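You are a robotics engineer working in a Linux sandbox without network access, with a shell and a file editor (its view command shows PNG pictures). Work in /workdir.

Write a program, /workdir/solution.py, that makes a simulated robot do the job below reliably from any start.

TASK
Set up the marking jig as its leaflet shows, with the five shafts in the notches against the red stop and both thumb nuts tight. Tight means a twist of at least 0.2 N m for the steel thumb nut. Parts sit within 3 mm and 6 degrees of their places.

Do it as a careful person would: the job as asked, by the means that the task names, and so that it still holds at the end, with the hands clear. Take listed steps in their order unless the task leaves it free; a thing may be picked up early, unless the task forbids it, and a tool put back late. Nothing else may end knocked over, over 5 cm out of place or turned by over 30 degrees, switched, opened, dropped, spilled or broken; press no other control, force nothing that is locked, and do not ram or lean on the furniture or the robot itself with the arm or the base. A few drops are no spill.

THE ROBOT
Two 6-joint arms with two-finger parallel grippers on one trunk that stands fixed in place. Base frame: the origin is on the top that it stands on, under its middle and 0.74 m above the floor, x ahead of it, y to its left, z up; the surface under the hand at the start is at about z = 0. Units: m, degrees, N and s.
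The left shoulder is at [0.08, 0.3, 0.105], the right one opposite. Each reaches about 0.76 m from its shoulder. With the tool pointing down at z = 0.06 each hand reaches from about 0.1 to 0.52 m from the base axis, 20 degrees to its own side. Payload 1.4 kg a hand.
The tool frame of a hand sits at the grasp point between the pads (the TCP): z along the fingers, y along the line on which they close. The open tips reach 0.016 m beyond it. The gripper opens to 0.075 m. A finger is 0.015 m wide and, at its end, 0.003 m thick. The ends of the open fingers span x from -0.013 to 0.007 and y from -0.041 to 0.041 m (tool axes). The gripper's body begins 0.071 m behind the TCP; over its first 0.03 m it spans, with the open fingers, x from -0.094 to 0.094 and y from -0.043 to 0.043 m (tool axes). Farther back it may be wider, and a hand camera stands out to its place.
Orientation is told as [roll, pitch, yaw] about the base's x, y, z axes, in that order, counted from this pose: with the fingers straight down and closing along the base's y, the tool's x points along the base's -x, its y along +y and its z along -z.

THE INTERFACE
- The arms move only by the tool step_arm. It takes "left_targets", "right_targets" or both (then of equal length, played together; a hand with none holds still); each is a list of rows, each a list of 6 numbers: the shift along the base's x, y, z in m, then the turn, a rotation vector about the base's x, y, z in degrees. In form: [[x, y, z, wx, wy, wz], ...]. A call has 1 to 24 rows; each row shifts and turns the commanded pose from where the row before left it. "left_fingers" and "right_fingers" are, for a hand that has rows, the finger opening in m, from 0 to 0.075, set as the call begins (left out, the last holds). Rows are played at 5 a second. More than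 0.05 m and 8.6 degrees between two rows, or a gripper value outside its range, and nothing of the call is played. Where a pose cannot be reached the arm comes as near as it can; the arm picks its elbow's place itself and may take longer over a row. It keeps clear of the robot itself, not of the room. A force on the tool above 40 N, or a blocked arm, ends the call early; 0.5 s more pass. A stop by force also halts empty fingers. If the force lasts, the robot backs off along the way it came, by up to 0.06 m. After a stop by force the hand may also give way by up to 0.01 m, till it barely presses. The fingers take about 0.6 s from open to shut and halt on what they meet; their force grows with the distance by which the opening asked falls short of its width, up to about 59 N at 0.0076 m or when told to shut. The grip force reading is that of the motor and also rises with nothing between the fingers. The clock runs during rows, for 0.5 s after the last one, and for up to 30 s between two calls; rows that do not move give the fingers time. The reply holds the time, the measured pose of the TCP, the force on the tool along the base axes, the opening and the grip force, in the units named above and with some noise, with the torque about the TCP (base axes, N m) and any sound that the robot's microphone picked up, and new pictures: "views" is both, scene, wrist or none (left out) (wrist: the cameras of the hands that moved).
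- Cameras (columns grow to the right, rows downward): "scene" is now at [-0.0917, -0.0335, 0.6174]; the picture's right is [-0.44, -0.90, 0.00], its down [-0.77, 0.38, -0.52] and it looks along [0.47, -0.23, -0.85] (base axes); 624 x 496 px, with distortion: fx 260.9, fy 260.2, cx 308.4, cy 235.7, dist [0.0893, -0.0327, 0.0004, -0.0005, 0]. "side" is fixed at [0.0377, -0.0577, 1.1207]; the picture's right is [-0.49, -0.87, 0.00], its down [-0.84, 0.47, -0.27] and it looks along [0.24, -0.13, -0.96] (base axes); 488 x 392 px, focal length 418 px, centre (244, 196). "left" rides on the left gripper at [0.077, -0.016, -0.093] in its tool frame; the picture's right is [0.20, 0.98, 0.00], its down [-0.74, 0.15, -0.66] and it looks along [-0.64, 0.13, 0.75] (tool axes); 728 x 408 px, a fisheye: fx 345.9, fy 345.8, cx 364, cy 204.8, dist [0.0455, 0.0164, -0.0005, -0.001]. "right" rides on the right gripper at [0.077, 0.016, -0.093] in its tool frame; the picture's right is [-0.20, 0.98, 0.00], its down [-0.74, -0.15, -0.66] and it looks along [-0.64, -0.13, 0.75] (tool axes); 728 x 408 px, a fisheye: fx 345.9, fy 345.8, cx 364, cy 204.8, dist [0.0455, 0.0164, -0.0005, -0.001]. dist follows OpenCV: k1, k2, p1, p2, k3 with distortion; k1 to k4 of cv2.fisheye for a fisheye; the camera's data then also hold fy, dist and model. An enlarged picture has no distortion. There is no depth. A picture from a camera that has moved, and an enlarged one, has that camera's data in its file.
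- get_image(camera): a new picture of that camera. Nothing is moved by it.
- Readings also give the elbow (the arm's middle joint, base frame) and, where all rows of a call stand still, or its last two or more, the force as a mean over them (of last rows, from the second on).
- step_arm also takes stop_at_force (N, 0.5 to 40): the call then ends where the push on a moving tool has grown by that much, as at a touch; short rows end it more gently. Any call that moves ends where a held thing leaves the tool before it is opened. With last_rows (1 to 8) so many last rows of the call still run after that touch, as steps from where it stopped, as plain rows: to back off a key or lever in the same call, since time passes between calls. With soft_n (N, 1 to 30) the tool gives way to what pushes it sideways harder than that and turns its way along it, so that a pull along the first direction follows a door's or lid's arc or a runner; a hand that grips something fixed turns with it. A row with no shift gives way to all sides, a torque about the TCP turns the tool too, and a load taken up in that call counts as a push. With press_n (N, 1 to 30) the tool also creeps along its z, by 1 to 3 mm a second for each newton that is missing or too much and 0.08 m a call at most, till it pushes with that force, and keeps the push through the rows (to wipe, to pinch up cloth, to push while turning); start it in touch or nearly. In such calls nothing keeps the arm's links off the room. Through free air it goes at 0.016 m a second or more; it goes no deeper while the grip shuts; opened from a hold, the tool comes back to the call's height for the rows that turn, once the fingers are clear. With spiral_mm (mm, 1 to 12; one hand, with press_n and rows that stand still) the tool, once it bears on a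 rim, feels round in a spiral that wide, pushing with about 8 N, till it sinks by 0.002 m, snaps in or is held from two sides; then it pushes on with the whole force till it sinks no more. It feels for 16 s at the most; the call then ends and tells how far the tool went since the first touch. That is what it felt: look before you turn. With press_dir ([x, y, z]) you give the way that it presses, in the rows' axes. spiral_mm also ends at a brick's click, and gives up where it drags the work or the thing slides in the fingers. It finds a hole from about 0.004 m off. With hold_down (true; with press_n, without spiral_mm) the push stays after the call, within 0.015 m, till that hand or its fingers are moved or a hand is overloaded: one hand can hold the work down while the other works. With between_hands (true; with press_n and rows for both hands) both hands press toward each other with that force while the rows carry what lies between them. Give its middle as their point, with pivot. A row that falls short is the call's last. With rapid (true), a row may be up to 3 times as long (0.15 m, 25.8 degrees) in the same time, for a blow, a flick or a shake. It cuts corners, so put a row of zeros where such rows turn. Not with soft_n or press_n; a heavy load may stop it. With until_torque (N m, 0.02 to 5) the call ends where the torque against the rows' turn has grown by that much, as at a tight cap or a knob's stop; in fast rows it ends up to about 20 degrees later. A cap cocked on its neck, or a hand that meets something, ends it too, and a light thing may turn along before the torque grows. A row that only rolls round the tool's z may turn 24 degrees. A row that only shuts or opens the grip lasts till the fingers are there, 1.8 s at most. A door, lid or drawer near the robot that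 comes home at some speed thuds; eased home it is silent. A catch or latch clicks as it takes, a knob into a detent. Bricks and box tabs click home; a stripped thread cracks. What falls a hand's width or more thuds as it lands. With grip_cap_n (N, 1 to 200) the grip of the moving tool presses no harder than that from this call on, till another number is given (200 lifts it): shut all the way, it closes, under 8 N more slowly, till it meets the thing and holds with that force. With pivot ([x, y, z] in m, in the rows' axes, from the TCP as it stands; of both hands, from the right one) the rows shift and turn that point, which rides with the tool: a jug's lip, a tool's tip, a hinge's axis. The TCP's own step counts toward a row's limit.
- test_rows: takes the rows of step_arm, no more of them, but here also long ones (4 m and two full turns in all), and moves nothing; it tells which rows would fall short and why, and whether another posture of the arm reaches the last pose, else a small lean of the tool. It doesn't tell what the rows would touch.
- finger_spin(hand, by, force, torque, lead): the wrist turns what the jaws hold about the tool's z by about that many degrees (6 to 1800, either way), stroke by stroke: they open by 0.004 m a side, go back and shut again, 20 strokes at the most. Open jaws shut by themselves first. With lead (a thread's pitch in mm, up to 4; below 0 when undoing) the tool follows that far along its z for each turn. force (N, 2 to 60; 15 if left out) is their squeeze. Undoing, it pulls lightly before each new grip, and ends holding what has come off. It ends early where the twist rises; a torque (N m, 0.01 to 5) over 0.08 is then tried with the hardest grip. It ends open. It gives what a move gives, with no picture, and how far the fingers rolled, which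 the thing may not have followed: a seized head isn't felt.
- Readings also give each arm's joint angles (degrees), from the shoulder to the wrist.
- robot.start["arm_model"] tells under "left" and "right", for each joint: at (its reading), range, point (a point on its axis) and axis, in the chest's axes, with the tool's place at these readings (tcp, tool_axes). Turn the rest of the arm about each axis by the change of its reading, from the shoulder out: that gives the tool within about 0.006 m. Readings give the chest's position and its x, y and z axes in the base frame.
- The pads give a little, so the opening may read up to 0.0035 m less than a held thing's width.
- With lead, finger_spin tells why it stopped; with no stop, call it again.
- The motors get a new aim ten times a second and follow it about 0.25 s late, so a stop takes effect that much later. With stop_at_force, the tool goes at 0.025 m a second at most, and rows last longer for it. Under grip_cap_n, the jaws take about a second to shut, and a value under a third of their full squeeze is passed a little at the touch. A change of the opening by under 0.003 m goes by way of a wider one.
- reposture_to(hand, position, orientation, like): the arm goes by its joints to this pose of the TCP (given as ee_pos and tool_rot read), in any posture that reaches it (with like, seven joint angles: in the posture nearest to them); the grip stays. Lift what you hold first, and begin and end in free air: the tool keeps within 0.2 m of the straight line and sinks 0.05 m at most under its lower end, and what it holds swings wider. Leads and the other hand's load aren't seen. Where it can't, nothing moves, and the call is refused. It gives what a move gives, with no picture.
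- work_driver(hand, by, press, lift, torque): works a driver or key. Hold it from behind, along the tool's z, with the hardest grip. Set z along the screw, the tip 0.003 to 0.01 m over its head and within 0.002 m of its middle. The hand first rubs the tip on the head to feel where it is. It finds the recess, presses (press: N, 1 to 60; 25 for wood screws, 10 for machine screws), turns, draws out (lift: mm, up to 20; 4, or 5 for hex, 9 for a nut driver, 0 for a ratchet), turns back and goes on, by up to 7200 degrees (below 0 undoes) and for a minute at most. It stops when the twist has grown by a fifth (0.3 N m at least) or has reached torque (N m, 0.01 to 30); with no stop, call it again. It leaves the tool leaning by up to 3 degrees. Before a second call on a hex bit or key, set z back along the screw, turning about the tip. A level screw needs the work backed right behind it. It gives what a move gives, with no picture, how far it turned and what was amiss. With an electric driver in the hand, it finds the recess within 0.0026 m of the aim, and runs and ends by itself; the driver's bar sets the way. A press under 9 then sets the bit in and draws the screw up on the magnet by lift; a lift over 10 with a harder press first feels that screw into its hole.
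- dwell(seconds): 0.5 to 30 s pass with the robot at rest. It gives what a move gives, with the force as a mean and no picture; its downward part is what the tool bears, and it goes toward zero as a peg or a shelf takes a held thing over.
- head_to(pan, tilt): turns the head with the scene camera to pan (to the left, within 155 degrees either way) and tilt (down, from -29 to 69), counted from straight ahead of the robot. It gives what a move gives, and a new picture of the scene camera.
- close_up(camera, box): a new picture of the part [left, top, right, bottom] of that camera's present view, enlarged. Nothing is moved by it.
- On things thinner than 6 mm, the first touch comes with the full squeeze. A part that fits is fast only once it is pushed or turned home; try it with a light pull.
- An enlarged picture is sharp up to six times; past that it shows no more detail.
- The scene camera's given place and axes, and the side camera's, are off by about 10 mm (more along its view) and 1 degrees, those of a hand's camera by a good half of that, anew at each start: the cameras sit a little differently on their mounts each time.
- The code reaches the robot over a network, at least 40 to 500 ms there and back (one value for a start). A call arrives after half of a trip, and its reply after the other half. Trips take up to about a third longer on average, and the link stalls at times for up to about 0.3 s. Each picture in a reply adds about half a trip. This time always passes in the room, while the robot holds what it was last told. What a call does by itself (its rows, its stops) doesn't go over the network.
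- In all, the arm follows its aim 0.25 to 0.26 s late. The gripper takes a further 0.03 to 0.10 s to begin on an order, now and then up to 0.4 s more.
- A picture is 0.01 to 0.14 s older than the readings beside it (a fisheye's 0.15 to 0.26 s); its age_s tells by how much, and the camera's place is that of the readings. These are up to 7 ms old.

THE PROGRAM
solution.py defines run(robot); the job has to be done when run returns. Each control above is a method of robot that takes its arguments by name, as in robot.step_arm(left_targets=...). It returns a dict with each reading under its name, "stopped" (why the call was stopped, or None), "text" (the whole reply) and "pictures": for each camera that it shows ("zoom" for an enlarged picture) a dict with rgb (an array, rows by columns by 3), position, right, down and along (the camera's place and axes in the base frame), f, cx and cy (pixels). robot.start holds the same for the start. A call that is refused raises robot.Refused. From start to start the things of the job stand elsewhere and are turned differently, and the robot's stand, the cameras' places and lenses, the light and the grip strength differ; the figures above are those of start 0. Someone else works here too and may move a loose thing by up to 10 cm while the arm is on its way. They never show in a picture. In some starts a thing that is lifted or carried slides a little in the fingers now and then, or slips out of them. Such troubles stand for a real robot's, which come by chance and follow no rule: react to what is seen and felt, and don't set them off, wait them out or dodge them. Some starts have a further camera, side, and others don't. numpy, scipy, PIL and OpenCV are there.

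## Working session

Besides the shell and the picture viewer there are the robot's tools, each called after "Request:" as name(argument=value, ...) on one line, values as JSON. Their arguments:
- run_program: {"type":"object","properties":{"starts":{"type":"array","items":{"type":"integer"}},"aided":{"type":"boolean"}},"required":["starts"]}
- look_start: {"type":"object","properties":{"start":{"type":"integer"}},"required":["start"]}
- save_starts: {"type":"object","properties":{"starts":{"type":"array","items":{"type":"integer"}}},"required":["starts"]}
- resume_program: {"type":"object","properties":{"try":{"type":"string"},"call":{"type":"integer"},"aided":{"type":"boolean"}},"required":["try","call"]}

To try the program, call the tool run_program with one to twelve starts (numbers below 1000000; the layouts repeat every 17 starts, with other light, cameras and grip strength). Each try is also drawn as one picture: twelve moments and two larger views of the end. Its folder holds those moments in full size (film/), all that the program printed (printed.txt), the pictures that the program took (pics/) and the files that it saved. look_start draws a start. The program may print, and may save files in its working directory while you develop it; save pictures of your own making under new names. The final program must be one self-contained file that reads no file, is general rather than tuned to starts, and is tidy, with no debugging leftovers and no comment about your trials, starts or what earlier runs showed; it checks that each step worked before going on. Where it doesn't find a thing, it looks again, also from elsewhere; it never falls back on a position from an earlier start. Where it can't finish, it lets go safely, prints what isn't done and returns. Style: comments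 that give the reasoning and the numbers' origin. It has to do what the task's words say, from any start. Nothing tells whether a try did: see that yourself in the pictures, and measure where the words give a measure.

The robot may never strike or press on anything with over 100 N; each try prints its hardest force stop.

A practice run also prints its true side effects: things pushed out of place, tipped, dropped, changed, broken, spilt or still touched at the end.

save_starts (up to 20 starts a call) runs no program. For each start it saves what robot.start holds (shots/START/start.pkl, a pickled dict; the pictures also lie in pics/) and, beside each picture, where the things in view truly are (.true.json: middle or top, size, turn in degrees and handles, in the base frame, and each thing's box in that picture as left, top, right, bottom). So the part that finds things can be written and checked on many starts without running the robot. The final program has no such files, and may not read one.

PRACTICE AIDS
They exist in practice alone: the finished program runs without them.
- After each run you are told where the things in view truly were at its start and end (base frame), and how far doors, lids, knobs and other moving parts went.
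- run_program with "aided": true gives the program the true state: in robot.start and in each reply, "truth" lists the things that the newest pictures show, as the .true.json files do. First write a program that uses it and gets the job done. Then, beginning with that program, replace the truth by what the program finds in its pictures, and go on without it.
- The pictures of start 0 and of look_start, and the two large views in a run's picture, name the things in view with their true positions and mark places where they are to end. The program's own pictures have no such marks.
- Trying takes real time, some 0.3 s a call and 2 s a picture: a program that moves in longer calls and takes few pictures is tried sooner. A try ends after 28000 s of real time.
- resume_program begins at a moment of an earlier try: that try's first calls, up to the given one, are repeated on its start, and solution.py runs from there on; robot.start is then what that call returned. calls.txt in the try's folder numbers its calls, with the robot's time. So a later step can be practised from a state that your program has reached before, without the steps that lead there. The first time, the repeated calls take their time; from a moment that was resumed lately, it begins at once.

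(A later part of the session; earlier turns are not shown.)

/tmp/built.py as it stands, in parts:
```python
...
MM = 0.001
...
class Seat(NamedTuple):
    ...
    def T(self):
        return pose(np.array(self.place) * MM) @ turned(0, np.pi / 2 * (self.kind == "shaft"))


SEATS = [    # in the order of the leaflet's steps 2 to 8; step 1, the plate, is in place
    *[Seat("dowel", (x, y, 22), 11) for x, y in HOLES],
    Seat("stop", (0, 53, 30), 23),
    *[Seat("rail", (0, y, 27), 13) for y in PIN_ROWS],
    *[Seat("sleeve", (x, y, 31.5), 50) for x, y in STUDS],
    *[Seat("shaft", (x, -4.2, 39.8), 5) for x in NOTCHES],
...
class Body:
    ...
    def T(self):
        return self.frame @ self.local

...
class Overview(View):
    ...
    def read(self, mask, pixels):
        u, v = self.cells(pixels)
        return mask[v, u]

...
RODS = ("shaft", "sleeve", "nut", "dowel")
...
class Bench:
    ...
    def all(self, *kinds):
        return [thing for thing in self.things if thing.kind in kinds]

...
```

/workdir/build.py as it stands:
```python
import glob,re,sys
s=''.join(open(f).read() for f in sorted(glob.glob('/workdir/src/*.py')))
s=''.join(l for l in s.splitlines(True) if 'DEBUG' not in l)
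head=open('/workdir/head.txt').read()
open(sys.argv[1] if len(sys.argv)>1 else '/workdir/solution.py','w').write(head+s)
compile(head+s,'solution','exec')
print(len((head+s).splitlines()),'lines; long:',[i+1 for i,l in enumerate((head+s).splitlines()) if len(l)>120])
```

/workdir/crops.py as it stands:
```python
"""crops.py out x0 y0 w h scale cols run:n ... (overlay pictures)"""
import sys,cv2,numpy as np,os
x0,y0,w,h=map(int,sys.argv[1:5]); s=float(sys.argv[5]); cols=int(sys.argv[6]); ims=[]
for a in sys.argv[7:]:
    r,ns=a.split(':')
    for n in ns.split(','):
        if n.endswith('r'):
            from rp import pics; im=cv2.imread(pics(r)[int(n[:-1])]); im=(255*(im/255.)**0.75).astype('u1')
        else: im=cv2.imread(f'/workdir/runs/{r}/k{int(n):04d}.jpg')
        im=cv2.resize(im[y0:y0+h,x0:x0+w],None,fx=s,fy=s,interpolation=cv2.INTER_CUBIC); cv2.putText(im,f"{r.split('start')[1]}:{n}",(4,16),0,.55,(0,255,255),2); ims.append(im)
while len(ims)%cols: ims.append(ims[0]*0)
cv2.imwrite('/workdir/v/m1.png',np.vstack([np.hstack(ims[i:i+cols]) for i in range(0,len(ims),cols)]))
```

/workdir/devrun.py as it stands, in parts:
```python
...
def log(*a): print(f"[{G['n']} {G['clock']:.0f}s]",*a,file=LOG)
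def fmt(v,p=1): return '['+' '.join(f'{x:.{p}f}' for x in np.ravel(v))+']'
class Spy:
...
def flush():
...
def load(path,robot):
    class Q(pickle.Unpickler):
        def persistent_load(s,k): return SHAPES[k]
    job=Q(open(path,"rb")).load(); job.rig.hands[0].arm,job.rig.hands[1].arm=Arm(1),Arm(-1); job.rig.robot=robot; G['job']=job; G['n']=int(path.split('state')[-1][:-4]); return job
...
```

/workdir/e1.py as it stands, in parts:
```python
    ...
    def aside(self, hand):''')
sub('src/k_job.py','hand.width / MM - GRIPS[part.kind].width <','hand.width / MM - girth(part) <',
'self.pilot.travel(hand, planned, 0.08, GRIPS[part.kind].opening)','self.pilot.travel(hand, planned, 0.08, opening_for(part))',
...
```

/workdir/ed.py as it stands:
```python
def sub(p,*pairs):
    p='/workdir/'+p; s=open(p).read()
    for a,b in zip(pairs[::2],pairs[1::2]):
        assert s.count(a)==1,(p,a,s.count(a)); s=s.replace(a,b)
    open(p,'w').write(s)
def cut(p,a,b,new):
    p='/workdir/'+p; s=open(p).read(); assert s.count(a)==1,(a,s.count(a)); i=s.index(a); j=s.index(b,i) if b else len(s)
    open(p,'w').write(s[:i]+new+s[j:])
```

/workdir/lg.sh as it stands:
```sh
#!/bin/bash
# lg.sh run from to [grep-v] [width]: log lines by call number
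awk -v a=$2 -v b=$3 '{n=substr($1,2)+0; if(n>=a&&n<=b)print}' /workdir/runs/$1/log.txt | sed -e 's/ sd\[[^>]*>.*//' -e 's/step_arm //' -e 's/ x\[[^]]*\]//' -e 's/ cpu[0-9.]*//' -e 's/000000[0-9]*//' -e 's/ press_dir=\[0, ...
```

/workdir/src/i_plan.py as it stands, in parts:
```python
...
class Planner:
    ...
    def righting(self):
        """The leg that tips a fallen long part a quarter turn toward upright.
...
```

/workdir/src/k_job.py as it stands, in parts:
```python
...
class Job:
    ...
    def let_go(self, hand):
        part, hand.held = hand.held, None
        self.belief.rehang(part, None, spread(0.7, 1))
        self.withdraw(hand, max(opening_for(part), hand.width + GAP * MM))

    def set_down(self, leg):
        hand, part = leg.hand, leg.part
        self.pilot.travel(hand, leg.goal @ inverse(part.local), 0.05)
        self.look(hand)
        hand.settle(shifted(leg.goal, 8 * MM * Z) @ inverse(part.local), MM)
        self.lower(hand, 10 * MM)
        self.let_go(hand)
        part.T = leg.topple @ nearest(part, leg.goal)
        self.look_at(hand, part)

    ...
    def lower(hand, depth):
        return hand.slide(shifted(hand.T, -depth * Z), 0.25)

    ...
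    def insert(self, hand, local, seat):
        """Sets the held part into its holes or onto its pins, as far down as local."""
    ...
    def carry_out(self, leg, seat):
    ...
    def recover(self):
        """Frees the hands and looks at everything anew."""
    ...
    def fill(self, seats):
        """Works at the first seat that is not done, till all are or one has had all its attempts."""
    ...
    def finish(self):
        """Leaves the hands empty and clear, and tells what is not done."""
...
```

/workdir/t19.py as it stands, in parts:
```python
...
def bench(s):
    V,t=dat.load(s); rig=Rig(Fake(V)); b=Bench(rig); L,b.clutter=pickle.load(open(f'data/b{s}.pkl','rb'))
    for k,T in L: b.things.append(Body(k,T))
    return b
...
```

```bash
cd /workdir; python3 crops.py 0 0 728 408 1 2 031_start70:96,101,103,111,137,144; cat solution.py
```

```text
import sys; sys.path.insert(0,'/workdir')
from devrun import *
Job.ATTEMPTS=5
def run(robot):
    job=load('/workdir/runs/024_start70/state91.pkl',Spy(robot))
    try:
        job.fill(SEATS[:3])
        # a rail is tipped over on purpose, to be set right again
        for sense in (90,-90):
            p=[t for t in job.bench.all('rail') if not t.seat][0]
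            log('KNOCK',sense)
            T0=p.T; p.T=T0@turned(0,0)
            src=Planner.righting
            import inspect,lib
            code=open('/workdir/src/i_plan.py').read(); a=code.index('    def righting'); b=code.index('    def aside')
            body=code[a:b].replace('-np.sign(quarters)',str(np.sign(sense)))
            ns={}; exec('class K:\n'+body,lib.__dict__,ns)
            leg=ns['K'].righting(Planner(job.bench,p))
            job.surveyed=True
            try: job.carry_out(leg,SEATS[3])
            except Trouble: pass
            job.bench.remove(p) if p in job.bench.things else 0
            job.bench.stale=True
            ok=[t for t in job.bench.all('rail') if not t.seat]
            job.recover()
            for t in job.bench.all('rail'): log('RAIL',fmt(t.at*1e3),fmt(t.T[2,:3],2))
        job.fill(SEATS[:5]); job.finish(); flush()
    except Exception:
        log(traceback.format_exc()); print(traceback.format_exc()[-600:])
```

View /workdir/v/m1.png

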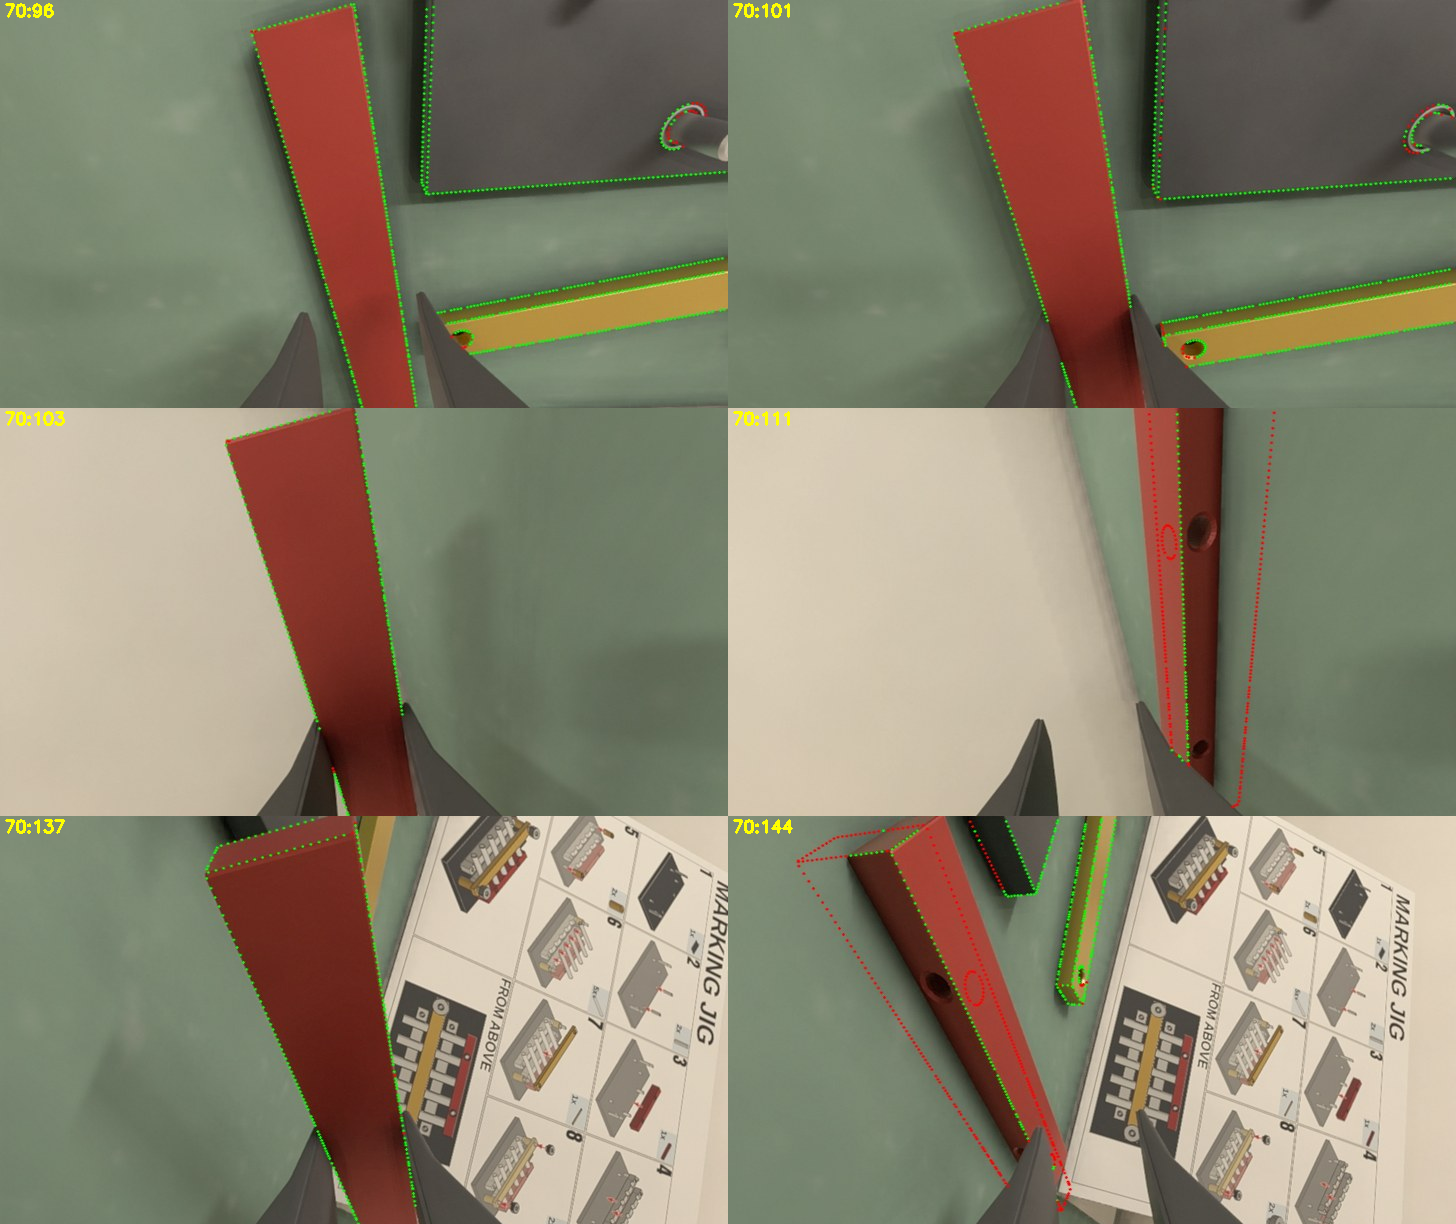

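```bash
cd /workdir; ./lg.sh 031_start70 236 250 'orient' 250; ./lg.sh 031_start70 134 144 'orient\|see [a-z]* s' 250;  ./lg.sh 031_start70 228 236 'orient\|see [a-z]* s' 250
```

```text
[236] see bar s0.78 n113 z0.5 off[-0.1 0.2 0.4 0.1 -0.1 0.0]
[236] see plate s0.73 n63 z1.0 off[0.3 0.1 0.2 -0.0 0.1 0.0]
[236] see stop s0.26 n264 z1.1 off[0.0 -1.3 -0.2 0.2 0.2 0.3]
[236] TROUBLE the stop is not where it was
[236] KNOCK 90
[236] SAVED leg
[236] LEG rail right cost4.9 last=False from[167 -224 12] tilt0 to[279 -481 14] tilt43 grip[17 0 21]
[236] look tool[291.6 -415.5 66.1] stop@plate[244.8 2.0 13.2] z[0.011 0.002 1.000] TRUE[232.0 23.0 8.0] tilt90
[237] . f=0.026 r24[-122.1 201.8 20.4 -59.9 -16.4 128.0] ->[182.6 -197.2 89.3][9.6 -9.5 78.5] F[0 -0 -0] M[0.08 0.02 0.01] w26.4 
[238] . f=0.026 r7[-16.8 2.9 20.4 -7.8 -10.8 31.7] ->[166.0 -194.4 110.3][-0.3 -1.3 111.3] F[0 1 -1] M[0.02 -0.02 -0.04] w26.4 
[239] see plate s0.77 n356 z1.7 off[-0.7 -0.2 -0.1 -0.0 -0.1 0.2]
[239] see rail s0.88 n353 z1.5 off[0.1 0.5 -0.2 0.1 -0.6 -0.1]
[239] look tool[161.2 -207.9 111.6] rail@plate[68.1 -148.0 11.0] z[0.002 -0.010 1.000] TRUE[68.0 -148.0 11.0] tilt0
[240] .  r3[-1.8 -0.6 -56.4 -0.9 -0.5 -0.4] ->[163.0 -194.8 56.1][-0.6 -0.3 111.3] F[0 0 1] M[0.01 0.05 0.00] w26.4 
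[241] see plate s0.83 n328 z0.9 off[0.3 0.2 -0.1 -0.0 -0.1 0.0]
[241] see rail s0.82 n417 z0.3 off[-0.1 -0.3 0.0 0.1 -0.0 -0.0]
[241] PICK
[241] look tool[158.7 -208.8 57.7] rail@plate[68.4 -148.2 11.1] z[0.003 -0.010 1.000] TRUE[68.0 -148.0 11.0] tilt0
[242] .  r4[1.0 -0.0 -26.4 0.3 -0.0 -0.2] ->[163.8 -195.5 29.8][-0.7 -0.2 111.1] F[0 1 0] M[-0.01 0.04 0.02] w26.4 
[243] . f=0.0 r3 ->[164.3 -195.2 29.4][-0.7 -0.3 111.1] F[-0 1 2] M[-0.04 0.02 0.02] w15.3 
[244] .  r7[1.1 1.1 31.8 0.4 -0.3 0.0] ->[165.4 -194.3 57.3][-1.1 -0.6 111.2] F[-1 -0 -3] M[0.02 -0.03 -0.03] w15.3 
[245] see rail* s0.84 n336 z1.3 off[0.1 -0.5 0.7 0.3 0.6 -0.0]
[245] see plate s0.77 n340 z0.7 off[-0.2 -0.2 -0.1 -0.0 -0.1 -0.0]
[245] SET_DOWN
[245] look tool[160.7 -208.2 59.2] held[17.0 0.1 20.0] z[0.01 -0.01 -1.00] rail@plate[67.8 -147.6 38.8] z[0.016 -0.007 1.000] TRUE[67.0 -147.0 39.0] tilt1
[246] .  r24[144.9 -189.4 48.5 31.0 19.7 -137.3] ->[179.7 -198.7 110.9][1.4 -3.0 96.5] F[3 2 2] M[0.07 0.01 0.04] w0.0 STOPPED stopped in row 7 (right hand): the held thing left the tool stopped in row 7 (right hand): the held thing left the tool; th
[246] TROUBLE the move was stopped: stopped in row 7 (right hand): the held thing left the tool
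[246] RECOVER
[246] SAVED recover
[246] UNLOAD
[247] . f=0.0 r3 ->[180.1 -198.6 110.9][1.4 -3.1 96.4] F[0 0 0] M[0.03 0.04 0.01] w0.0 
[247] Traceback (most recent call last):
[134] see stop* s0.97 n241 z1.8 off[0.5 -0.1 1.1 -0.3 -0.1 -0.1]
[134] SET_DOWN
[134] look tool[315.8 -605.5 48.1] held[1.2 -0.2 16.8] z[0.00 1.00 0.01] stop@plate[447.1 12.2 30.9] z[-0.945 0.327 0.006] TRUE[446.0 10.0 32.0] tilt90
[135] .  r24[68.4 232.3 20.1 65.5 -21.5 6.3] ->[403.8 -359.6 72.0][67.6 -3.1 -35.2] F[-1 -0 -1] M[0.03 0.07 -0.04] w27.5 
[136] .  r1 ->[403.8 -359.4 72.2][67.5 -3.0 -35.2] F[0 1 -2] M[0.00 0.02 0.01] w27.5 
[137] see stop* s0.91 n232 z1.7 off[0.9 1.9 -0.8 -0.2 -0.2 -0.4]
[137] look tool[392.7 -378.2 71.9] held[1.6 -0.1 19.0] z[0.00 1.00 0.01] stop@plate[202.1 89.5 64.3] z[-0.378 0.126 0.917] TRUE[204.0 88.0 61.0] tilt156
[138] .  r5[-2.3 -0.2 -41.2 2.1 -0.5 1.4] ->[399.8 -358.0 29.2][69.6 -1.5 -33.9] F[-1 0 -1] M[-0.02 0.06 -0.02] w27.5 
[139] .  r2[1.6 0.0 2.0 -0.3 -0.5 0.2] ->[401.4 -358.5 29.7][69.5 -2.2 -33.7] F[-0 1 -2] M[0.00 0.02 0.00] w27.5 
[140] .  r3[-1.1 0.7 -11.9 0.2 0.3 0.0] ->[401.5 -358.0 25.8][70.0 -2.1 -33.9] F[0 -0 1] M[-0.03 0.14 0.05] w27.5 
[140] LET_GO
[141] . f=0.0325 r3 ->[402.1 -356.8 30.9][71.3 -1.1 -34.2] F[-0 1 1] M[0.10 0.13 -0.02] w32.2 
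[142] .  r5[-9.8 -17.7 7.6 -0.2 -0.1 -0.2] ->[393.0 -373.6 34.8][71.6 -2.4 -34.3] F[-1 2 0] M[-0.01 -0.02 0.00] w32.2 
[143] .  r3[0.5 0.4 37.0 -0.1 -0.2 -0.0] ->[392.5 -373.1 68.4][71.5 -2.3 -34.2] F[0 -1 0] M[0.05 -0.02 -0.02] w32.2 
[144] TROUBLE the stop is not where it was
[144] RECOVER
[144] SAVED recover
[144] look tool[381.3 -392.5 65.0] stop@plate[207.6 84.2 12.8] z[0.013 0.009 1.000] TRUE[189.0 90.0 8.0] tilt90
[228] see stop* s0.92 n186 z1.3 off[0.3 0.4 0.9 -0.3 0.1 -0.1]
[228] SET_DOWN
[228] look tool[372.7 -474.4 45.0] held[-0.2 -0.1 15.1] z[0.00 1.00 0.00] stop@plate[313.8 63.2 29.2] z[-0.525 0.851 -0.003] TRUE[313.0 62.0 30.0] tilt90
[229] .  r14[-71.6 65.4 27.7 36.3 -59.0 -4.5] ->[316.5 -390.2 72.8][67.8 3.3 -59.8] F[1 -3 -2] M[0.01 -0.02 -0.02] w27.2 
[230] see stop* s0.93 n182 z2.2 off[-0.5 0.5 0.1 -0.0 0.0 -0.1]
[230] look tool[304.4 -407.3 69.8] held[0.5 -0.1 14.9] z[0.00 1.00 0.01] stop@plate[240.6 4.6 63.4] z[-0.202 0.330 0.922] TRUE[241.0 2.0 64.0] tilt158
[231] .  r5[1.7 -0.9 -42.1 1.4 -1.1 -0.0] ->[318.1 -390.6 31.3][69.3 3.6 -59.9] F[-0 -0 -1] M[-0.04 0.08 -0.02] w27.2 
[232] .  r2[-0.1 -0.0 -9.9 -0.0 -0.0 0.0] ->[318.7 -390.0 25.3][70.1 3.9 -59.8] F[-2 2 4] M[-0.05 0.04 -0.02] w27.2 
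[232] LET_GO
[233] . f=0.0322 r3 ->[320.7 -390.2 30.6][71.8 3.4 -59.7] F[-1 -0 1] M[0.05 -0.04 0.01] w32.5 
[234] .  r5[-15.3 -10.2 7.0 -0.1 -0.0 -0.1] ->[304.6 -399.4 35.3][71.3 3.6 -59.8] F[0 2 -0] M[0.00 0.02 0.01] w32.5 
[235] .  r3[0.6 0.4 36.4 -0.1 -0.1 0.0] ->[303.9 -399.1 69.5][71.3 4.2 -59.8] F[-0 -1 -3] M[-0.06 -0.05 -0.03] w32.5 
[236] TROUBLE the stop is not where it was
[236] KNOCK 90
[236] SAVED leg
[236] LEG rail right cost4.9 last=False from[167 -224 12] tilt0 to[279 -481 14] tilt43 grip[17 0 21]
[236] look tool[291.6 -415.5 66.1] stop@plate[244.8 2.0 13.2] z[0.011 0.002 1.000] TRUE[232.0 23.0 8.0] tilt90
```

```bash
cd /workdir; cat src/f_arm.py src/g_rig.py
```

```text
# ---------------------------------------------------------------------------
# The arm's links, from robot.start["arm_model"]. Both arms are alike but for the
# signs of their readings; here the joints are: swivel, shoulder, elbow, wrist
# pitch, wrist sideways and roll. All is written for stacks of postures.
# ---------------------------------------------------------------------------

DOWN = np.diag([-1.0, 1, -1, 1])    # the tool's axes at roll, pitch, yaw = 0
SHOULDER = np.array([0.020, 0, 0.105])
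UPPER_ARM, FOREARM, CRANK = 0.264, np.hypot(0.245, 0.060), np.arctan2(0.060, 0.245)
WRIST_DROP = 0.074                  # from the pitch axis to where the last two axes meet
WRIST = np.array([-0.044, 0, -0.1663])    # that point in the tool's frame: the fingers are cranked
# The joints' ranges. The elbow is kept 26 degrees from straight and the wrist 6 from its stop: at
# full stretch, a few millimetres of error in the reach come to several degrees in these two.
LOWEST = np.array([-145, -70, 40, -84, -80, -117]) * DEG
HIGHEST = np.array([145, 118, 175, 84, 80, 117]) * DEG


class Arm:
    def __init__(self, side):
        self.base = np.array([0.06, 0.3 * side, 0])
        self.camera = np.array([0.075, -0.012 * side, -0.117, 1])    # the middle of its back, in the tool's frame

    def links(self, q):
        """The poses of the six joints and of the tool."""
        q = np.moveaxis(q, -1, 0)
        joints = [pose(self.base) @ turned(2, q[0])]
        for offset, axis, angle in ((SHOULDER, 1, q[1]), (UPPER_ARM * Z, 1, q[2] - CRANK),
                                    (FOREARM * Z, 1, q[3] + CRANK - np.pi),
                                    (-WRIST_DROP * Z, 0, q[4]), (0 * Z, 2, q[5])):
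            joints.append(joints[-1] @ pose(offset) @ turned(axis, angle))
        return joints + [joints[-1] @ DOWN @ pose(-WRIST)]

    def tool(self, q):
        return self.links(q)[-1]

    def joints(self, T):
        """The posture that puts the tool at T; out of reach, the elbow comes out straight."""
        wrist = T[..., :3, :3] @ WRIST + T[..., :3, 3] - self.base
        swivel = np.arctan2(wrist[..., 1], wrist[..., 0])
        R = turned(2, -swivel) @ T @ DOWN
        pitch, roll = np.arctan2(R[..., 0, 2], R[..., 2, 2]), np.arctan2(R[..., 1, 0], R[..., 1, 1])
        out = np.hypot(wrist[..., 0], wrist[..., 1]) + WRIST_DROP * np.sin(pitch) - SHOULDER[0]
        up = wrist[..., 2] + WRIST_DROP * np.cos(pitch) - SHOULDER[2]
        cosine = (out ** 2 + up ** 2 - UPPER_ARM ** 2 - FOREARM ** 2) / (2 * UPPER_ARM * FOREARM)
        bend = np.arccos(np.clip(cosine, -1, 1))
        shoulder = np.arctan2(out, up) - np.arctan2(FOREARM * np.sin(bend), UPPER_ARM + FOREARM * np.cos(bend))
        return np.stack([swivel, shoulder, bend + CRANK, pitch - shoulder - bend - CRANK + np.pi,
                         np.arcsin(np.clip(-R[..., 1, 2], -1, 1)), roll], axis=-1)

    def gap(self, q):
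        """How far the hand's camera is from the axis of the upper arm."""
        _, upper, *_, tool = self.links(q)
        return np.linalg.norm(np.cross((tool @ self.camera - upper[..., 3])[..., :3], upper[..., :3, 2]), axis=-1)

    def jacobian(self, q):
        *joints, tool = self.links(q)
        axes = np.array([T[:3, axis] for T, axis in zip(joints, (2, 1, 1, 1, 0, 2))])
        return np.c_[np.cross(axes, tool[:3, 3] - np.array(joints)[:, :3, 3]), axes].T


# ---------------------------------------------------------------------------
# The robot: its head and its two hands.
# ---------------------------------------------------------------------------

class Trouble(Exception):
    """A step did not go as it should."""


class Head(Carrier):
    def __init__(self, rig):
        # The task gives 10 mm, more along the view, and 1 degree.
        super().__init__(rig.belief, np.r_[np.array([10, 10, 20]) * MM, np.ones(3) * DEG])
        self.rig, self.read = rig, np.eye(4)

    def update(self):
        self.basis = carry_over(self.read[:3, :3], np.zeros(3))
        self.T = twisted(self.read, self.basis @ self.errors)

    def overview(self, pan):
        """The bench in ten pictures, each enlarged some four times."""
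        whole = self.rig.call("head_to", pan=pan, tilt=60)["pictures"]["scene"]
        self.read = camera_pose(whole)
        self.update()
        # From 22 degrees above the line of sight (the leaflet) to 27 below (the mast's foot).
        rows = np.linspace(*whole["cy"] + whole["f"] * np.tan(np.array([-22, 27]) * DEG), 3)
        columns = np.linspace(0, whole["rgb"].shape[1], 6)
        tiles = []
        for (top, bottom), (left, right) in itertools.product(*map(itertools.pairwise, (rows, columns))):
            box = [max(left - 8, 0), top - 6, min(right + 8, columns[-1]), bottom + 6]
            tiles.append(self.rig.close_up("scene", box))
        return Overview(tiles, self, inverse(self.read))


class Hand(Carrier):
    # The readings come from the motors, and the tool truly lies elsewhere. Pictures of fixed things
    # from many postures are met to 0.5 mm by errors of these sizes: the joints' offsets, their sag
    # under gravity, the place and tilt of the arm's base, and a rest that changes with the posture.
    SLACK = np.r_[np.full(3, 0.8 * MM), np.full(3, 0.15 * DEG)]
    SIGMAS = np.r_[np.array([1.0, 1.2, 1.2, 3, 2.2, 2.4, 0.4, 0.4, 0.5, 0.5]) * DEG,
                   np.array([9, 9, 5]) * MM, DEG, DEG, SLACK]
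    LEVERS = np.array([0.4, 0.25, 0.1, 0.1])    # the usual levers of gravity, joints two to five
    # Friction stops each joint about this far short of its aim: half of what it loses when it turns back.
    LAG = np.array([0.09, 0.2, 0.16, 0.13, 0.12, 0.12]) * DEG
    SPRING = 0.4 / MM                           # N with which the tool pushes for the way by which it is held up
    BOX = [114, 0, 614, 408]                    # the part of the fisheye's picture around the fingers

    def __init__(self, rig, name, side):
        super().__init__(rig.belief, self.SIGMAS)
        self.rig, self.name, self.arm = rig, name, Arm(side)
        self.q = self.stand = self.width = None
        self.lag = np.zeros(6)        # how far each joint is behind its aim
        self.strain = np.zeros(6)     # how far the rows have run ahead of the tool since it last went freely
        self.nominal = None           # the camera's pose in the tool's frame, as given ...
        self.mount = None             # ... and as it truly is
        self.held = None

    def take(self, reply):
        R = Rotation.from_euler("xyz", reply[self.name + "_tool_rot"], degrees=True).as_matrix()
        self.width = reply[self.name + "_grip_width"]
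        self.arrive(pose(reply[self.name + "_ee_pos"], R) @ DOWN)

    def arrive(self, read):
        q = self.arm.joints(read)
        if self.q is not None:
            self.forget(1 - np.exp(-np.linalg.norm(q - self.q) / (30 * DEG)), self.SLACK)
            # The farther a joint went, the surer it is to trail by the usual amount.
            moved = q - self.q
            sure = np.minimum(np.abs(moved) / (2 * DEG), 1)
            reckoned = (self.lag - moved).clip(-2 * self.LAG, 2 * self.LAG)
            self.lag = (1 - sure) * reckoned + sure * self.LAG * np.sign(moved)
        self.q = q
        self.update()

    def update(self):
        base = pose(self.arm.base)
        self.stand = twisted(base, np.r_[self.errors[10:15], 0]) @ inverse(base)
        self.T, joints = self.tool(self.q), self.arm.jacobian(self.q + self.errors[:6])
        tilts = carry_over(np.eye(3), self.T[:3, 3] - self.arm.base)[:, :5]
        self.basis = np.c_[joints, joints[:, 1:5] * self.loads(self.q), tilts, np.eye(6)]

    def loads(self, q):
        return -self.arm.jacobian(q)[2, 1:5] / self.LEVERS

    def tool(self, q):
        """Where the tool truly is when the joints read q."""
        bent = q + self.errors[:6] + np.r_[0, self.errors[6:10] * self.loads(q), 0]
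        return twisted(self.stand @ self.arm.tool(bent), self.errors[15:])

    def posture(self, T):
        """About what the joints read with the tool truly at T, or at each of a stack."""
        return self.arm.joints(inverse(self.stand) @ T) - self.errors[:6]

    def aim(self, T):
        """Just what the joints read with the tool truly at T."""
        q = rough = self.posture(T)
        for _ in range(3):
            q = q + rough - self.posture(self.tool(q))
        return q

    def leeway(self, T):
        """How far each joint is from an end of its range, as it reads and as it truly stands.

        The elbow's also ends with the camera 65 mm from the upper arm's axis, as test_rows tells.
        """
        q = np.array([self.posture(T), self.arm.joints(T)])
        leeway, bent = np.minimum(q - LOWEST, HIGHEST - q), q[..., 2] > 115 * DEG
        leeway[bent, 2] = np.minimum(leeway[bent, 2], (self.arm.gap(q[bent]) - 65 * MM) / 0.2)
        return leeway.min(0)

    @property
    def solids(self):
        return [Solid(fingers_shape(round(self.width / MM)), self.T), Solid(SHAPES["palm"], self.T)]

    @property
    def trunk(self):
        """What stands on the bench of this arm, and its upper arm."""
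        turret, upper = self.stand @ np.array(self.arm.links(self.q)[:2])
        return [Solid(SHAPES["foot"], self.stand @ pose(self.arm.base)),
                Solid(SHAPES["turret"], turret), Solid(SHAPES["upper arm"], upper)]

    def rows(self, path, pace=1.0):
        """The rows that lead the readings from here through the postures of path.

        A row goes 40 mm and 7 degrees at most, times pace. A joint that is to move is
        given its lag on top, so that it moves as far as it should.
        """
        postures = [self.q]
        for q in path:
            start = postures[-1]
            probes = self.arm.tool(np.linspace(start, q, 9))
            steps = np.array([twist_to(a, b) for a, b in itertools.pairwise(probes)]).reshape(8, 2, 3)
            count = 8 * (np.linalg.norm(steps, axis=2) / [40 * MM, 7 * DEG]).max() / pace
            postures += list(np.linspace(start, q, int(count) + 2)[1:])
        aims, lead = [self.q + self.lag], self.lag
        for a, b in itertools.pairwise(postures):
            lead = lead + (self.LAG * np.sign(b - a) - lead) * np.minimum(np.abs(b - a) / (0.15 * DEG), 1)
            aims.append(b + lead)
        self.lag = aims[-1] - self.q
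        return [(twist_to(a, b) / ROW).tolist() for a, b in itertools.pairwise(self.arm.tool(np.array(aims)))]

    def line(self, T):
        """The postures on the straight way to the true pose T."""
        start = self.arm.tool(self.q)
        twist = twist_to(start, self.arm.tool(self.aim(T)))
        count = int(max(np.linalg.norm(twist[:3]) / (12 * MM), np.linalg.norm(twist[3:]) / (6 * DEG))) + 1
        return [self.arm.joints(twisted(start, twist * (k + 1) / count)) for k in range(count)]

    def play(self, rows, opening=None, **options):
        start = self.arm.tool(self.q)
        strain, self.strain = self.strain, np.zeros(6)
        reply = self.rig.play({self: rows}, opening, **options)
        if not reply["stopped"]:    # a stop takes the aim back to the tool
            self.strain = strain + np.sum(rows, 0) * ROW - twist_to(start, self.arm.tool(self.q))
            if "press_n" in options:
                self.strain[2] = -reply[self.name + "_ft_force"][2] / self.SPRING
        return reply

    def relax(self):
        """Takes the aim back to where the tool has been held up, so that it does not spring on when freed."""
        count = int(max(np.abs(self.strain) / np.repeat([10 * MM, 3 * DEG], 3)))
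        if count:
            self.play([(-self.strain / ROW / count).tolist()] * count + [STILL])

    def slide(self, T, pace=1.0, **options):
        """Straight to T. The last row lets the arm come to rest."""
        return self.play(self.rows(self.line(T), pace) + [STILL], **options)

    def settle(self, T, within):
        """Straight to T, and on until the readings agree. A degree counts as 1.5 mm."""
        for _ in range(3):
            off = twist_to(self.T, T)
            if max(np.linalg.norm(off[:3]), np.linalg.norm(off[3:]) / DEG * 1.5 * MM) < within:
                return
            self.slide(T)
        if np.linalg.norm(self.T[:3, 3] - T[:3, 3]) > within + 6 * MM:
            raise Trouble(f"the {self.name} hand is held up")

    def reposture(self, q):
        """Lets the robot find its own way to posture q."""
        T = self.arm.tool(q) @ DOWN
        self.rig.call("reposture_to", hand=self.name, position=T[:3, 3].tolist(),
                      orientation=Rotation.from_matrix(T[:3, :3]).as_euler("xyz", degrees=True).tolist(),
                      like=list(self.rig.robot.start[self.name + "_joint angles"]))

    def grip(self, opening, **options):
        return self.play([STILL] * 3, opening, **options)

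    def picture(self):
        picture = self.rig.close_up(self.name, self.BOX)
        if self.nominal is None:
            self.nominal = self.mount = inverse(self.arm.tool(self.q)) @ camera_pose(picture)
        self.arrive(camera_pose(picture) @ inverse(self.nominal))
        return picture

    def view(self):
        return View(self.picture(), self, self.mount)

    def calibrate(self):
        """Finds how the camera truly sits, from the outline of the fingers at two openings."""
        # The task gives a good half of 10 mm and 1 degree, more along the view.
        fingers, doubt = np.eye(4), spread((5.5, 4.5, 6.5), 0.4)
        for opening in (WIDE, 0.04):
            self.grip(opening)
            view = View(self.picture(), Solid(None, np.eye(4)), self.nominal)
            seen = view.locate(fingers_shape(round(self.width / MM, 1)), fingers, doubt, [])
            if seen.support < 0.7:
                return False
            fingers, doubt = seen.T, seen.doubt
        self.mount = inverse(fingers) @ self.nominal
        return True


ROW = np.repeat([1, DEG], 3)    # a row's units
STILL = [0.0] * 6
WIDE = 0.075


class Rig:
    def __init__(self, robot):
        self.robot, self.belief = robot, Belief()
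        self.head, self.hands = Head(self), [Hand(self, "left", 1), Hand(self, "right", -1)]
        for hand in self.hands:
            hand.take(robot.start)

    def call(self, control, **arguments):
        try:
            reply = getattr(self.robot, control)(**arguments)
        except self.robot.Refused as refusal:
            raise Trouble(f"{control} was refused: {refusal}") from None
        for hand in self.hands:
            hand.take(reply)
        return reply

    def close_up(self, camera, box):
        return self.robot.close_up(camera=camera, box=[round(edge) for edge in box])["pictures"]["zoom"]

    def play(self, rows, opening=None, **options):
        """Plays each hand's rows, 24 to a call. A stop that was not asked for is Trouble."""
        count, reply = max(map(len, rows.values())), None
        for first in range(0, count, 24):
            arguments = dict(options)
            for hand, own in rows.items():
                arguments[hand.name + "_targets"] = (own + [STILL] * (count - len(own)))[first:first + 24]
                if opening is not None:
                    arguments[hand.name + "_fingers"] = float(np.clip(opening, 0, WIDE))
            reply = self.call("step_arm", **arguments)
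            if reply["stopped"]:
                if not options:
                    raise Trouble(f"the move was stopped: {reply['stopped']}")
                break
        return reply
```

```bash
cd /workdir; python3 - <<'E'
from ed import *
sub('src/k_job.py','''        self.lower(hand, 10 * MM)
        self.let_go(hand)
''','''        # The bench must take over all the weight, or the freed arm would rise, and a finger with it.
        self.lower(hand, (10 if part.kind in RODS else 27) * MM)
        self.let_go(hand)
''')
E
cat > solution.py <<'E'
import sys; sys.path.insert(0,'/workdir')
from devrun import *
Job.ATTEMPTS=4
def run(robot):
    job=load('/workdir/runs/024_start70/state91.pkl',Spy(robot))
    try:
        job.fill(SEATS[:3])
        # a rail is tipped over on purpose, to be set right again
        import lib
        for sense in (1,):
            if job.bench.stale: job.recover()
            p=[t for t in job.bench.all('rail') if not t.seat][0]
            log('KNOCK',sense)
            code=open('/workdir/src/i_plan.py').read(); a=code.index('    def righting'); b=code.index('    def aside')
            body=code[a:b].replace('-np.sign(quarters)',str(sense))
            ns={}; exec('class K:\n'+body,lib.__dict__,ns)
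            leg=ns['K'].righting(Planner(job.bench,p))
            job.surveyed=True
            try: job.carry_out(leg,SEATS[3])
            except Trouble as e: log('TROUBLE',e)
            job.bench.stale=True
            job.recover()
            for t in job.bench.all('rail'): log('RAIL',fmt(t.at*1e3),fmt(t.T[2,:3],2))
        Job.ATTEMPTS=6
        job.fill(SEATS[:5]); job.finish(); flush()
    except Exception:
        log(traceback.format_exc()); print(traceback.format_exc()[-600:])
E
python3 build.py /tmp/built.py
```

```text
2407 lines; long: []
```

Request:
resume_program(try="024_start70", call=91, aided=true)

```text
start 70: the program ran to its end; ended at 644 s after 335 calls; force stops 0; side effects: none; picture: runs/032_start70/film.png
truly, at the start (base frame, m): jig plate middle [0.325, -0.14, 0.033], turned -90.0 degrees; locating dowel middle [0.392, 0.163, 0.021], turned -90.0 degrees; brass sleeve middle [0.456, -0.085, 0.016], turned -23.0 degrees; notched rail middle [0.177, -0.208, 0.011], turned 115.0 degrees; locating dowel middle [0.448, 0.163, 0.021], turned -90.0 degrees; brass sleeve middle [0.509, 0.218, 0.016], turned 93.0 degrees; notched rail middle [0.201, -0.474, 0.011], turned 103.0 degrees; red stop middle [0.435, -0.396, 0.014], turned 110.0 degrees; clamp bar middle [0.441, -0.14, 0.006], turned 99.0 degrees; steel shaft middle [0.089, 0.067, 0.006], turned -1.0 degrees; steel shaft middle [0.182, 0.238, 0.006], turned -93.0 degrees; steel shaft middle [0.293, 0.1, 0.02], turned -95.0 degrees; steel shaft middle [0.29, 0.068, 0.02], turned -95.0 degrees; steel shaft middle [0.287, 0.036, 0.02], turned -95.0 degrees; steel thumb nut middle [0.381, 0.039, 0.024], turned 57.0 degrees; steel thumb nut middle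 [0.488, -0.029, 0.01], turned 55.0 degrees
truly, at the end (base frame, m): jig plate middle [0.325, -0.14, 0.033], turned -90.0 degrees; locating dowel middle [0.378, -0.185, 0.022], turned -109.0 degrees; brass sleeve middle [0.456, -0.085, 0.016], turned -23.0 degrees; notched rail middle [0.295, -0.462, 0.008], turned -59.0 degrees; locating dowel middle [0.378, -0.095, 0.022], turned -101.0 degrees; brass sleeve middle [0.509, 0.218, 0.016], turned 93.0 degrees; notched rail middle [0.201, -0.474, 0.011], turned 103.0 degrees; red stop middle [0.507, -0.37, 0.008], turned 124.0 degrees; clamp bar middle [0.441, -0.14, 0.006], turned 99.0 degrees; steel shaft middle [0.089, 0.067, 0.006], turned -1.0 degrees; steel shaft middle [0.182, 0.238, 0.006], turned -93.0 degrees; steel shaft middle [0.293, 0.1, 0.02], turned -95.0 degrees; steel shaft middle [0.29, 0.068, 0.02], turned -95.0 degrees; steel shaft middle [0.287, 0.036, 0.02], turned -95.0 degrees; steel thumb nut middle [0.381, 0.04, 0.024], turned 56.0 degrees; steel thumb nut middle [0.488, -0.029, 0.01], turned 55.0 degrees
At the stop: the stop is not where it was.
At the stop: the stop is not where it was.
At the stop: the things under the hand are not as they were.
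At the stop: the stop is not where it was.
At the stop: the move was stopped: stopped in row 9 (right hand): the held thing left the tool; the commanded pose is now the measured one.
At the stop: the stop is not where it was.
At the stop: the stop is not where it was.
At the stop: the things under the hand are not as they were.
At the stop: the stop is not where it was.
At the stop: the stop is not where it was.
Not done: 1 x stop.
Not done: 2 x rail.
Not done: 2 x sleeve.
Not done: 5 x shaft.
Not done: 1 x bar.
Not done: 2 x nut.
```

```bash
cd /workdir; grep -E 'LEG|TROUBLE|KNOCK|RAIL' runs/032_start70/log.txt | cut -c1-200; ./lg.sh 032_start70 102 112 'orient\|see [a-z]* s' 250; ./lg.sh 032_start70 135 146 'orient\|see [a-z]* s' 250
```

```text
[91 0s] LEG stop right cost9.9 last=False from[414 -308 7] tilt0 to[321 -598 16] tilt69 grip[1 17 0] cpu1
[109 181s] TROUBLE the stop is not where it was
[122 191s] LEG stop right cost10.1 last=False from[317 -613 7] tilt15 to[399 -362 16] tilt70 grip[3 17 0] cpu7
[143 230s] TROUBLE the stop is not where it was
[156 239s] LEG stop right cost9.9 last=False from[407 -348 7] tilt0 to[359 -361 16] tilt69 grip[-1 17 0] cpu14
[175 273s] TROUBLE the things under the hand are not as they were
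[188 283s] LEG stop right cost9.9 last=False from[373 -350 7] tilt0 to[358 -481 16] tilt69 grip[-1 17 0] cpu21
[206 319s] TROUBLE the stop is not where it was
[219 329s] KNOCK 1
[219 329s] LEG rail right cost4.9 last=False from[167 -224 12] tilt0 to[279 -481 14] tilt43 grip[17 0 21] cpu29
[252 381s] RAIL [279.4 -481.4 7.7] [0.00 1.00 -0.00]
[252 381s] RAIL [184.9 -491.5 11.0] [0.00 0.01 1.00]
[252 381s] LEG stop right cost9.9 last=False from[373 -474 7] tilt0 to[118 -600 16] tilt69 grip[-1 17 0] cpu35
[262 402s] TROUBLE the move was stopped: stopped in row 9 (right hand): the held thing left the tool; the commanded pose is now the measured one
[276 412s] LEG stop right cost9.9 last=False from[421 -458 7] tilt0 to[118 -560 16] tilt69 grip[-1 17 0] cpu40
[298 450s] TROUBLE the stop is not where it was
[311 462s] LEG stop right cost10.0 last=False from[137 -569 7] tilt0 to[438 -441 16] tilt69 grip[-1 17 0] cpu47
[328 496s] TROUBLE the stop is not where it was
[341 508s] LEG stop right cost10.0 last=False from[448 -435 7] tilt0 to[398 -401 16] tilt69 grip[-1 17 0] cpu55
[359 542s] TROUBLE the things under the hand are not as they were
[372 552s] LEG stop right cost10.0 last=False from[410 -396 7] tilt0 to[438 -401 16] tilt69 grip[-1 17 0] cpu62
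[390 586s] TROUBLE the stop is not where it was
[403 596s] LEG stop right cost10.0 last=False from[455 -395 7] tilt0 to[478 -401 16] tilt69 grip[-1 17 0] cpu69
[424 634s] TROUBLE the stop is not where it was
[102] see stop* s0.94 n234 z0.5 off[-0.0 -0.1 0.0 -0.1 -0.0 -0.1]
[102] look tool[324.6 -581.6 68.3] held[-0.2 -0.2 16.3] z[-0.00 -1.00 -0.00] stop@plate[436.3 12.5 61.7] z[0.369 -0.132 0.920] TRUE[432.0 13.0 61.0] tilt24
[103] .  r5[0.6 -2.3 -39.7 -1.6 1.0 -0.1] ->[341.2 -565.7 26.4][-68.9 -4.0 -20.9] F[0 1 -2] M[0.09 -0.02 -0.01] w27.8 
[104] .  r2[-0.5 -0.1 -1.8 0.3 0.0 0.0] ->[340.4 -565.5 24.2][-68.9 -3.9 -20.9] F[0 0 -1] M[0.03 -0.01 -0.01] w27.8 
[105] .  r4[-0.4 0.1 -27.6 0.0 0.1 -0.0] ->[341.0 -568.8 17.7][-71.9 -4.1 -20.5] F[1 2 4] M[0.07 -0.03 0.00] w27.4 
[105] LET_GO
[106] . f=0.0324 r3 ->[341.9 -569.8 20.1][-72.3 -4.6 -20.4] F[-0 0 6] M[0.09 0.00 -0.05] w32.3 
[107] .  r5[8.5 18.4 7.5 -0.1 -0.2 0.2] ->[345.8 -553.8 20.5][-72.1 -4.2 -20.5] F[-2 -2 2] M[0.00 -0.07 0.00] w32.4 
[108] .  r3[0.3 -0.0 37.0 -0.1 -0.3 0.0] ->[346.7 -551.1 47.0][-71.5 -3.7 -20.6] F[0 -1 -0] M[-0.10 0.02 0.03] w32.7 
[109] TROUBLE the stop is not where it was
[109] RECOVER
[109] SAVED recover
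[109] look tool[331.6 -570.4 51.3] stop@plate[433.4 15.5 13.6] z[0.001 -0.002 1.000] TRUE[453.0 10.0 8.0] tilt90
[110] .  r24[-8.2 253.0 292.0 50.3 -94.2 41.1] ->[339.5 -296.2 336.7][1.7 -69.8 -0.2] F[-0 -0 -4] M[0.03 -0.06 0.03] w32.7 
[111] .  r6[-91.5 -0.1 173.1 0.1 -40.0 -0.0] ->[249.7 -294.3 511.1][-179.0 -69.9 -179.2] F[-1 2 1] M[-0.01 0.04 -0.07] w32.7 
[111] SURVEY
[112] . head_to pan=0 tilt=60 
[135] see stop* s0.90 n237 z0.4 off[0.1 0.1 -0.1 -0.0 -0.0 -0.1]
[135] look tool[392.1 -377.5 71.3] held[1.6 -0.2 16.4] z[-0.00 1.00 0.00] stop@plate[203.2 87.4 64.5] z[-0.375 0.124 0.919] TRUE[204.0 86.0 62.0] tilt156
[136] .  r5[-1.4 1.7 -42.1 2.0 -0.6 0.6] ->[400.7 -356.2 29.3][69.2 -2.1 -34.2] F[-3 4 -0] M[-0.01 0.07 0.03] w27.6 
[137] .  r2[2.9 -0.8 1.3 0.1 -0.4 -0.0] ->[403.9 -358.2 29.4][69.7 -2.7 -34.2] F[0 -2 -2] M[-0.02 0.00 0.00] w27.6 
[138] .  r2[-1.9 1.6 0.5 -0.1 0.4 -0.0] ->[401.5 -356.1 27.4][69.5 -1.8 -34.4] F[0 -4 -2] M[-0.02 0.01 0.05] w27.6 
[139] .  r4[-1.1 0.2 -30.6 0.3 0.4 -0.0] ->[404.3 -355.2 24.5][72.9 -0.6 -35.2] F[-2 -2 7] M[-0.58 0.28 0.00] w27.6 
[139] LET_GO
[140] . f=0.0326 r3 ->[405.6 -355.6 26.4][72.9 -0.8 -35.5] F[-1 0 7] M[-0.39 0.32 0.01] w31.9 
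[141] .  r5[-11.0 -17.4 5.8 -0.3 0.0 -0.2] ->[396.1 -367.2 27.6][73.6 -1.2 -35.0] F[1 4 4] M[-0.28 0.11 0.01] w31.9 
[142] .  r3[0.5 0.4 37.2 -0.1 -0.2 -0.0] ->[392.1 -370.6 49.2][71.8 -1.1 -34.8] F[3 -4 -3] M[0.04 -0.04 -0.05] w32.4 
[143] TROUBLE the stop is not where it was
[143] RECOVER
[143] SAVED recover
[143] look tool[380.6 -390.2 45.9] stop@plate[204.9 85.3 14.1] z[-0.013 -0.009 1.000] TRUE[186.0 94.0 8.0] tilt90
[144] .  r24[-50.7 70.7 259.6 -73.2 -24.6 16.3] ->[340.6 -300.9 305.1][-1.1 -63.5 0.6] F[-1 -0 -3] M[0.03 -0.02 0.01] w32.4 
[145] .  r7[-95.0 -0.1 202.1 0.1 -46.7 0.0] ->[247.0 -301.1 509.2][178.6 -69.8 -179.0] F[-0 1 3] M[-0.01 0.08 -0.07] w32.4 
[145] SURVEY
[146] . head_to pan=0 tilt=60 
```

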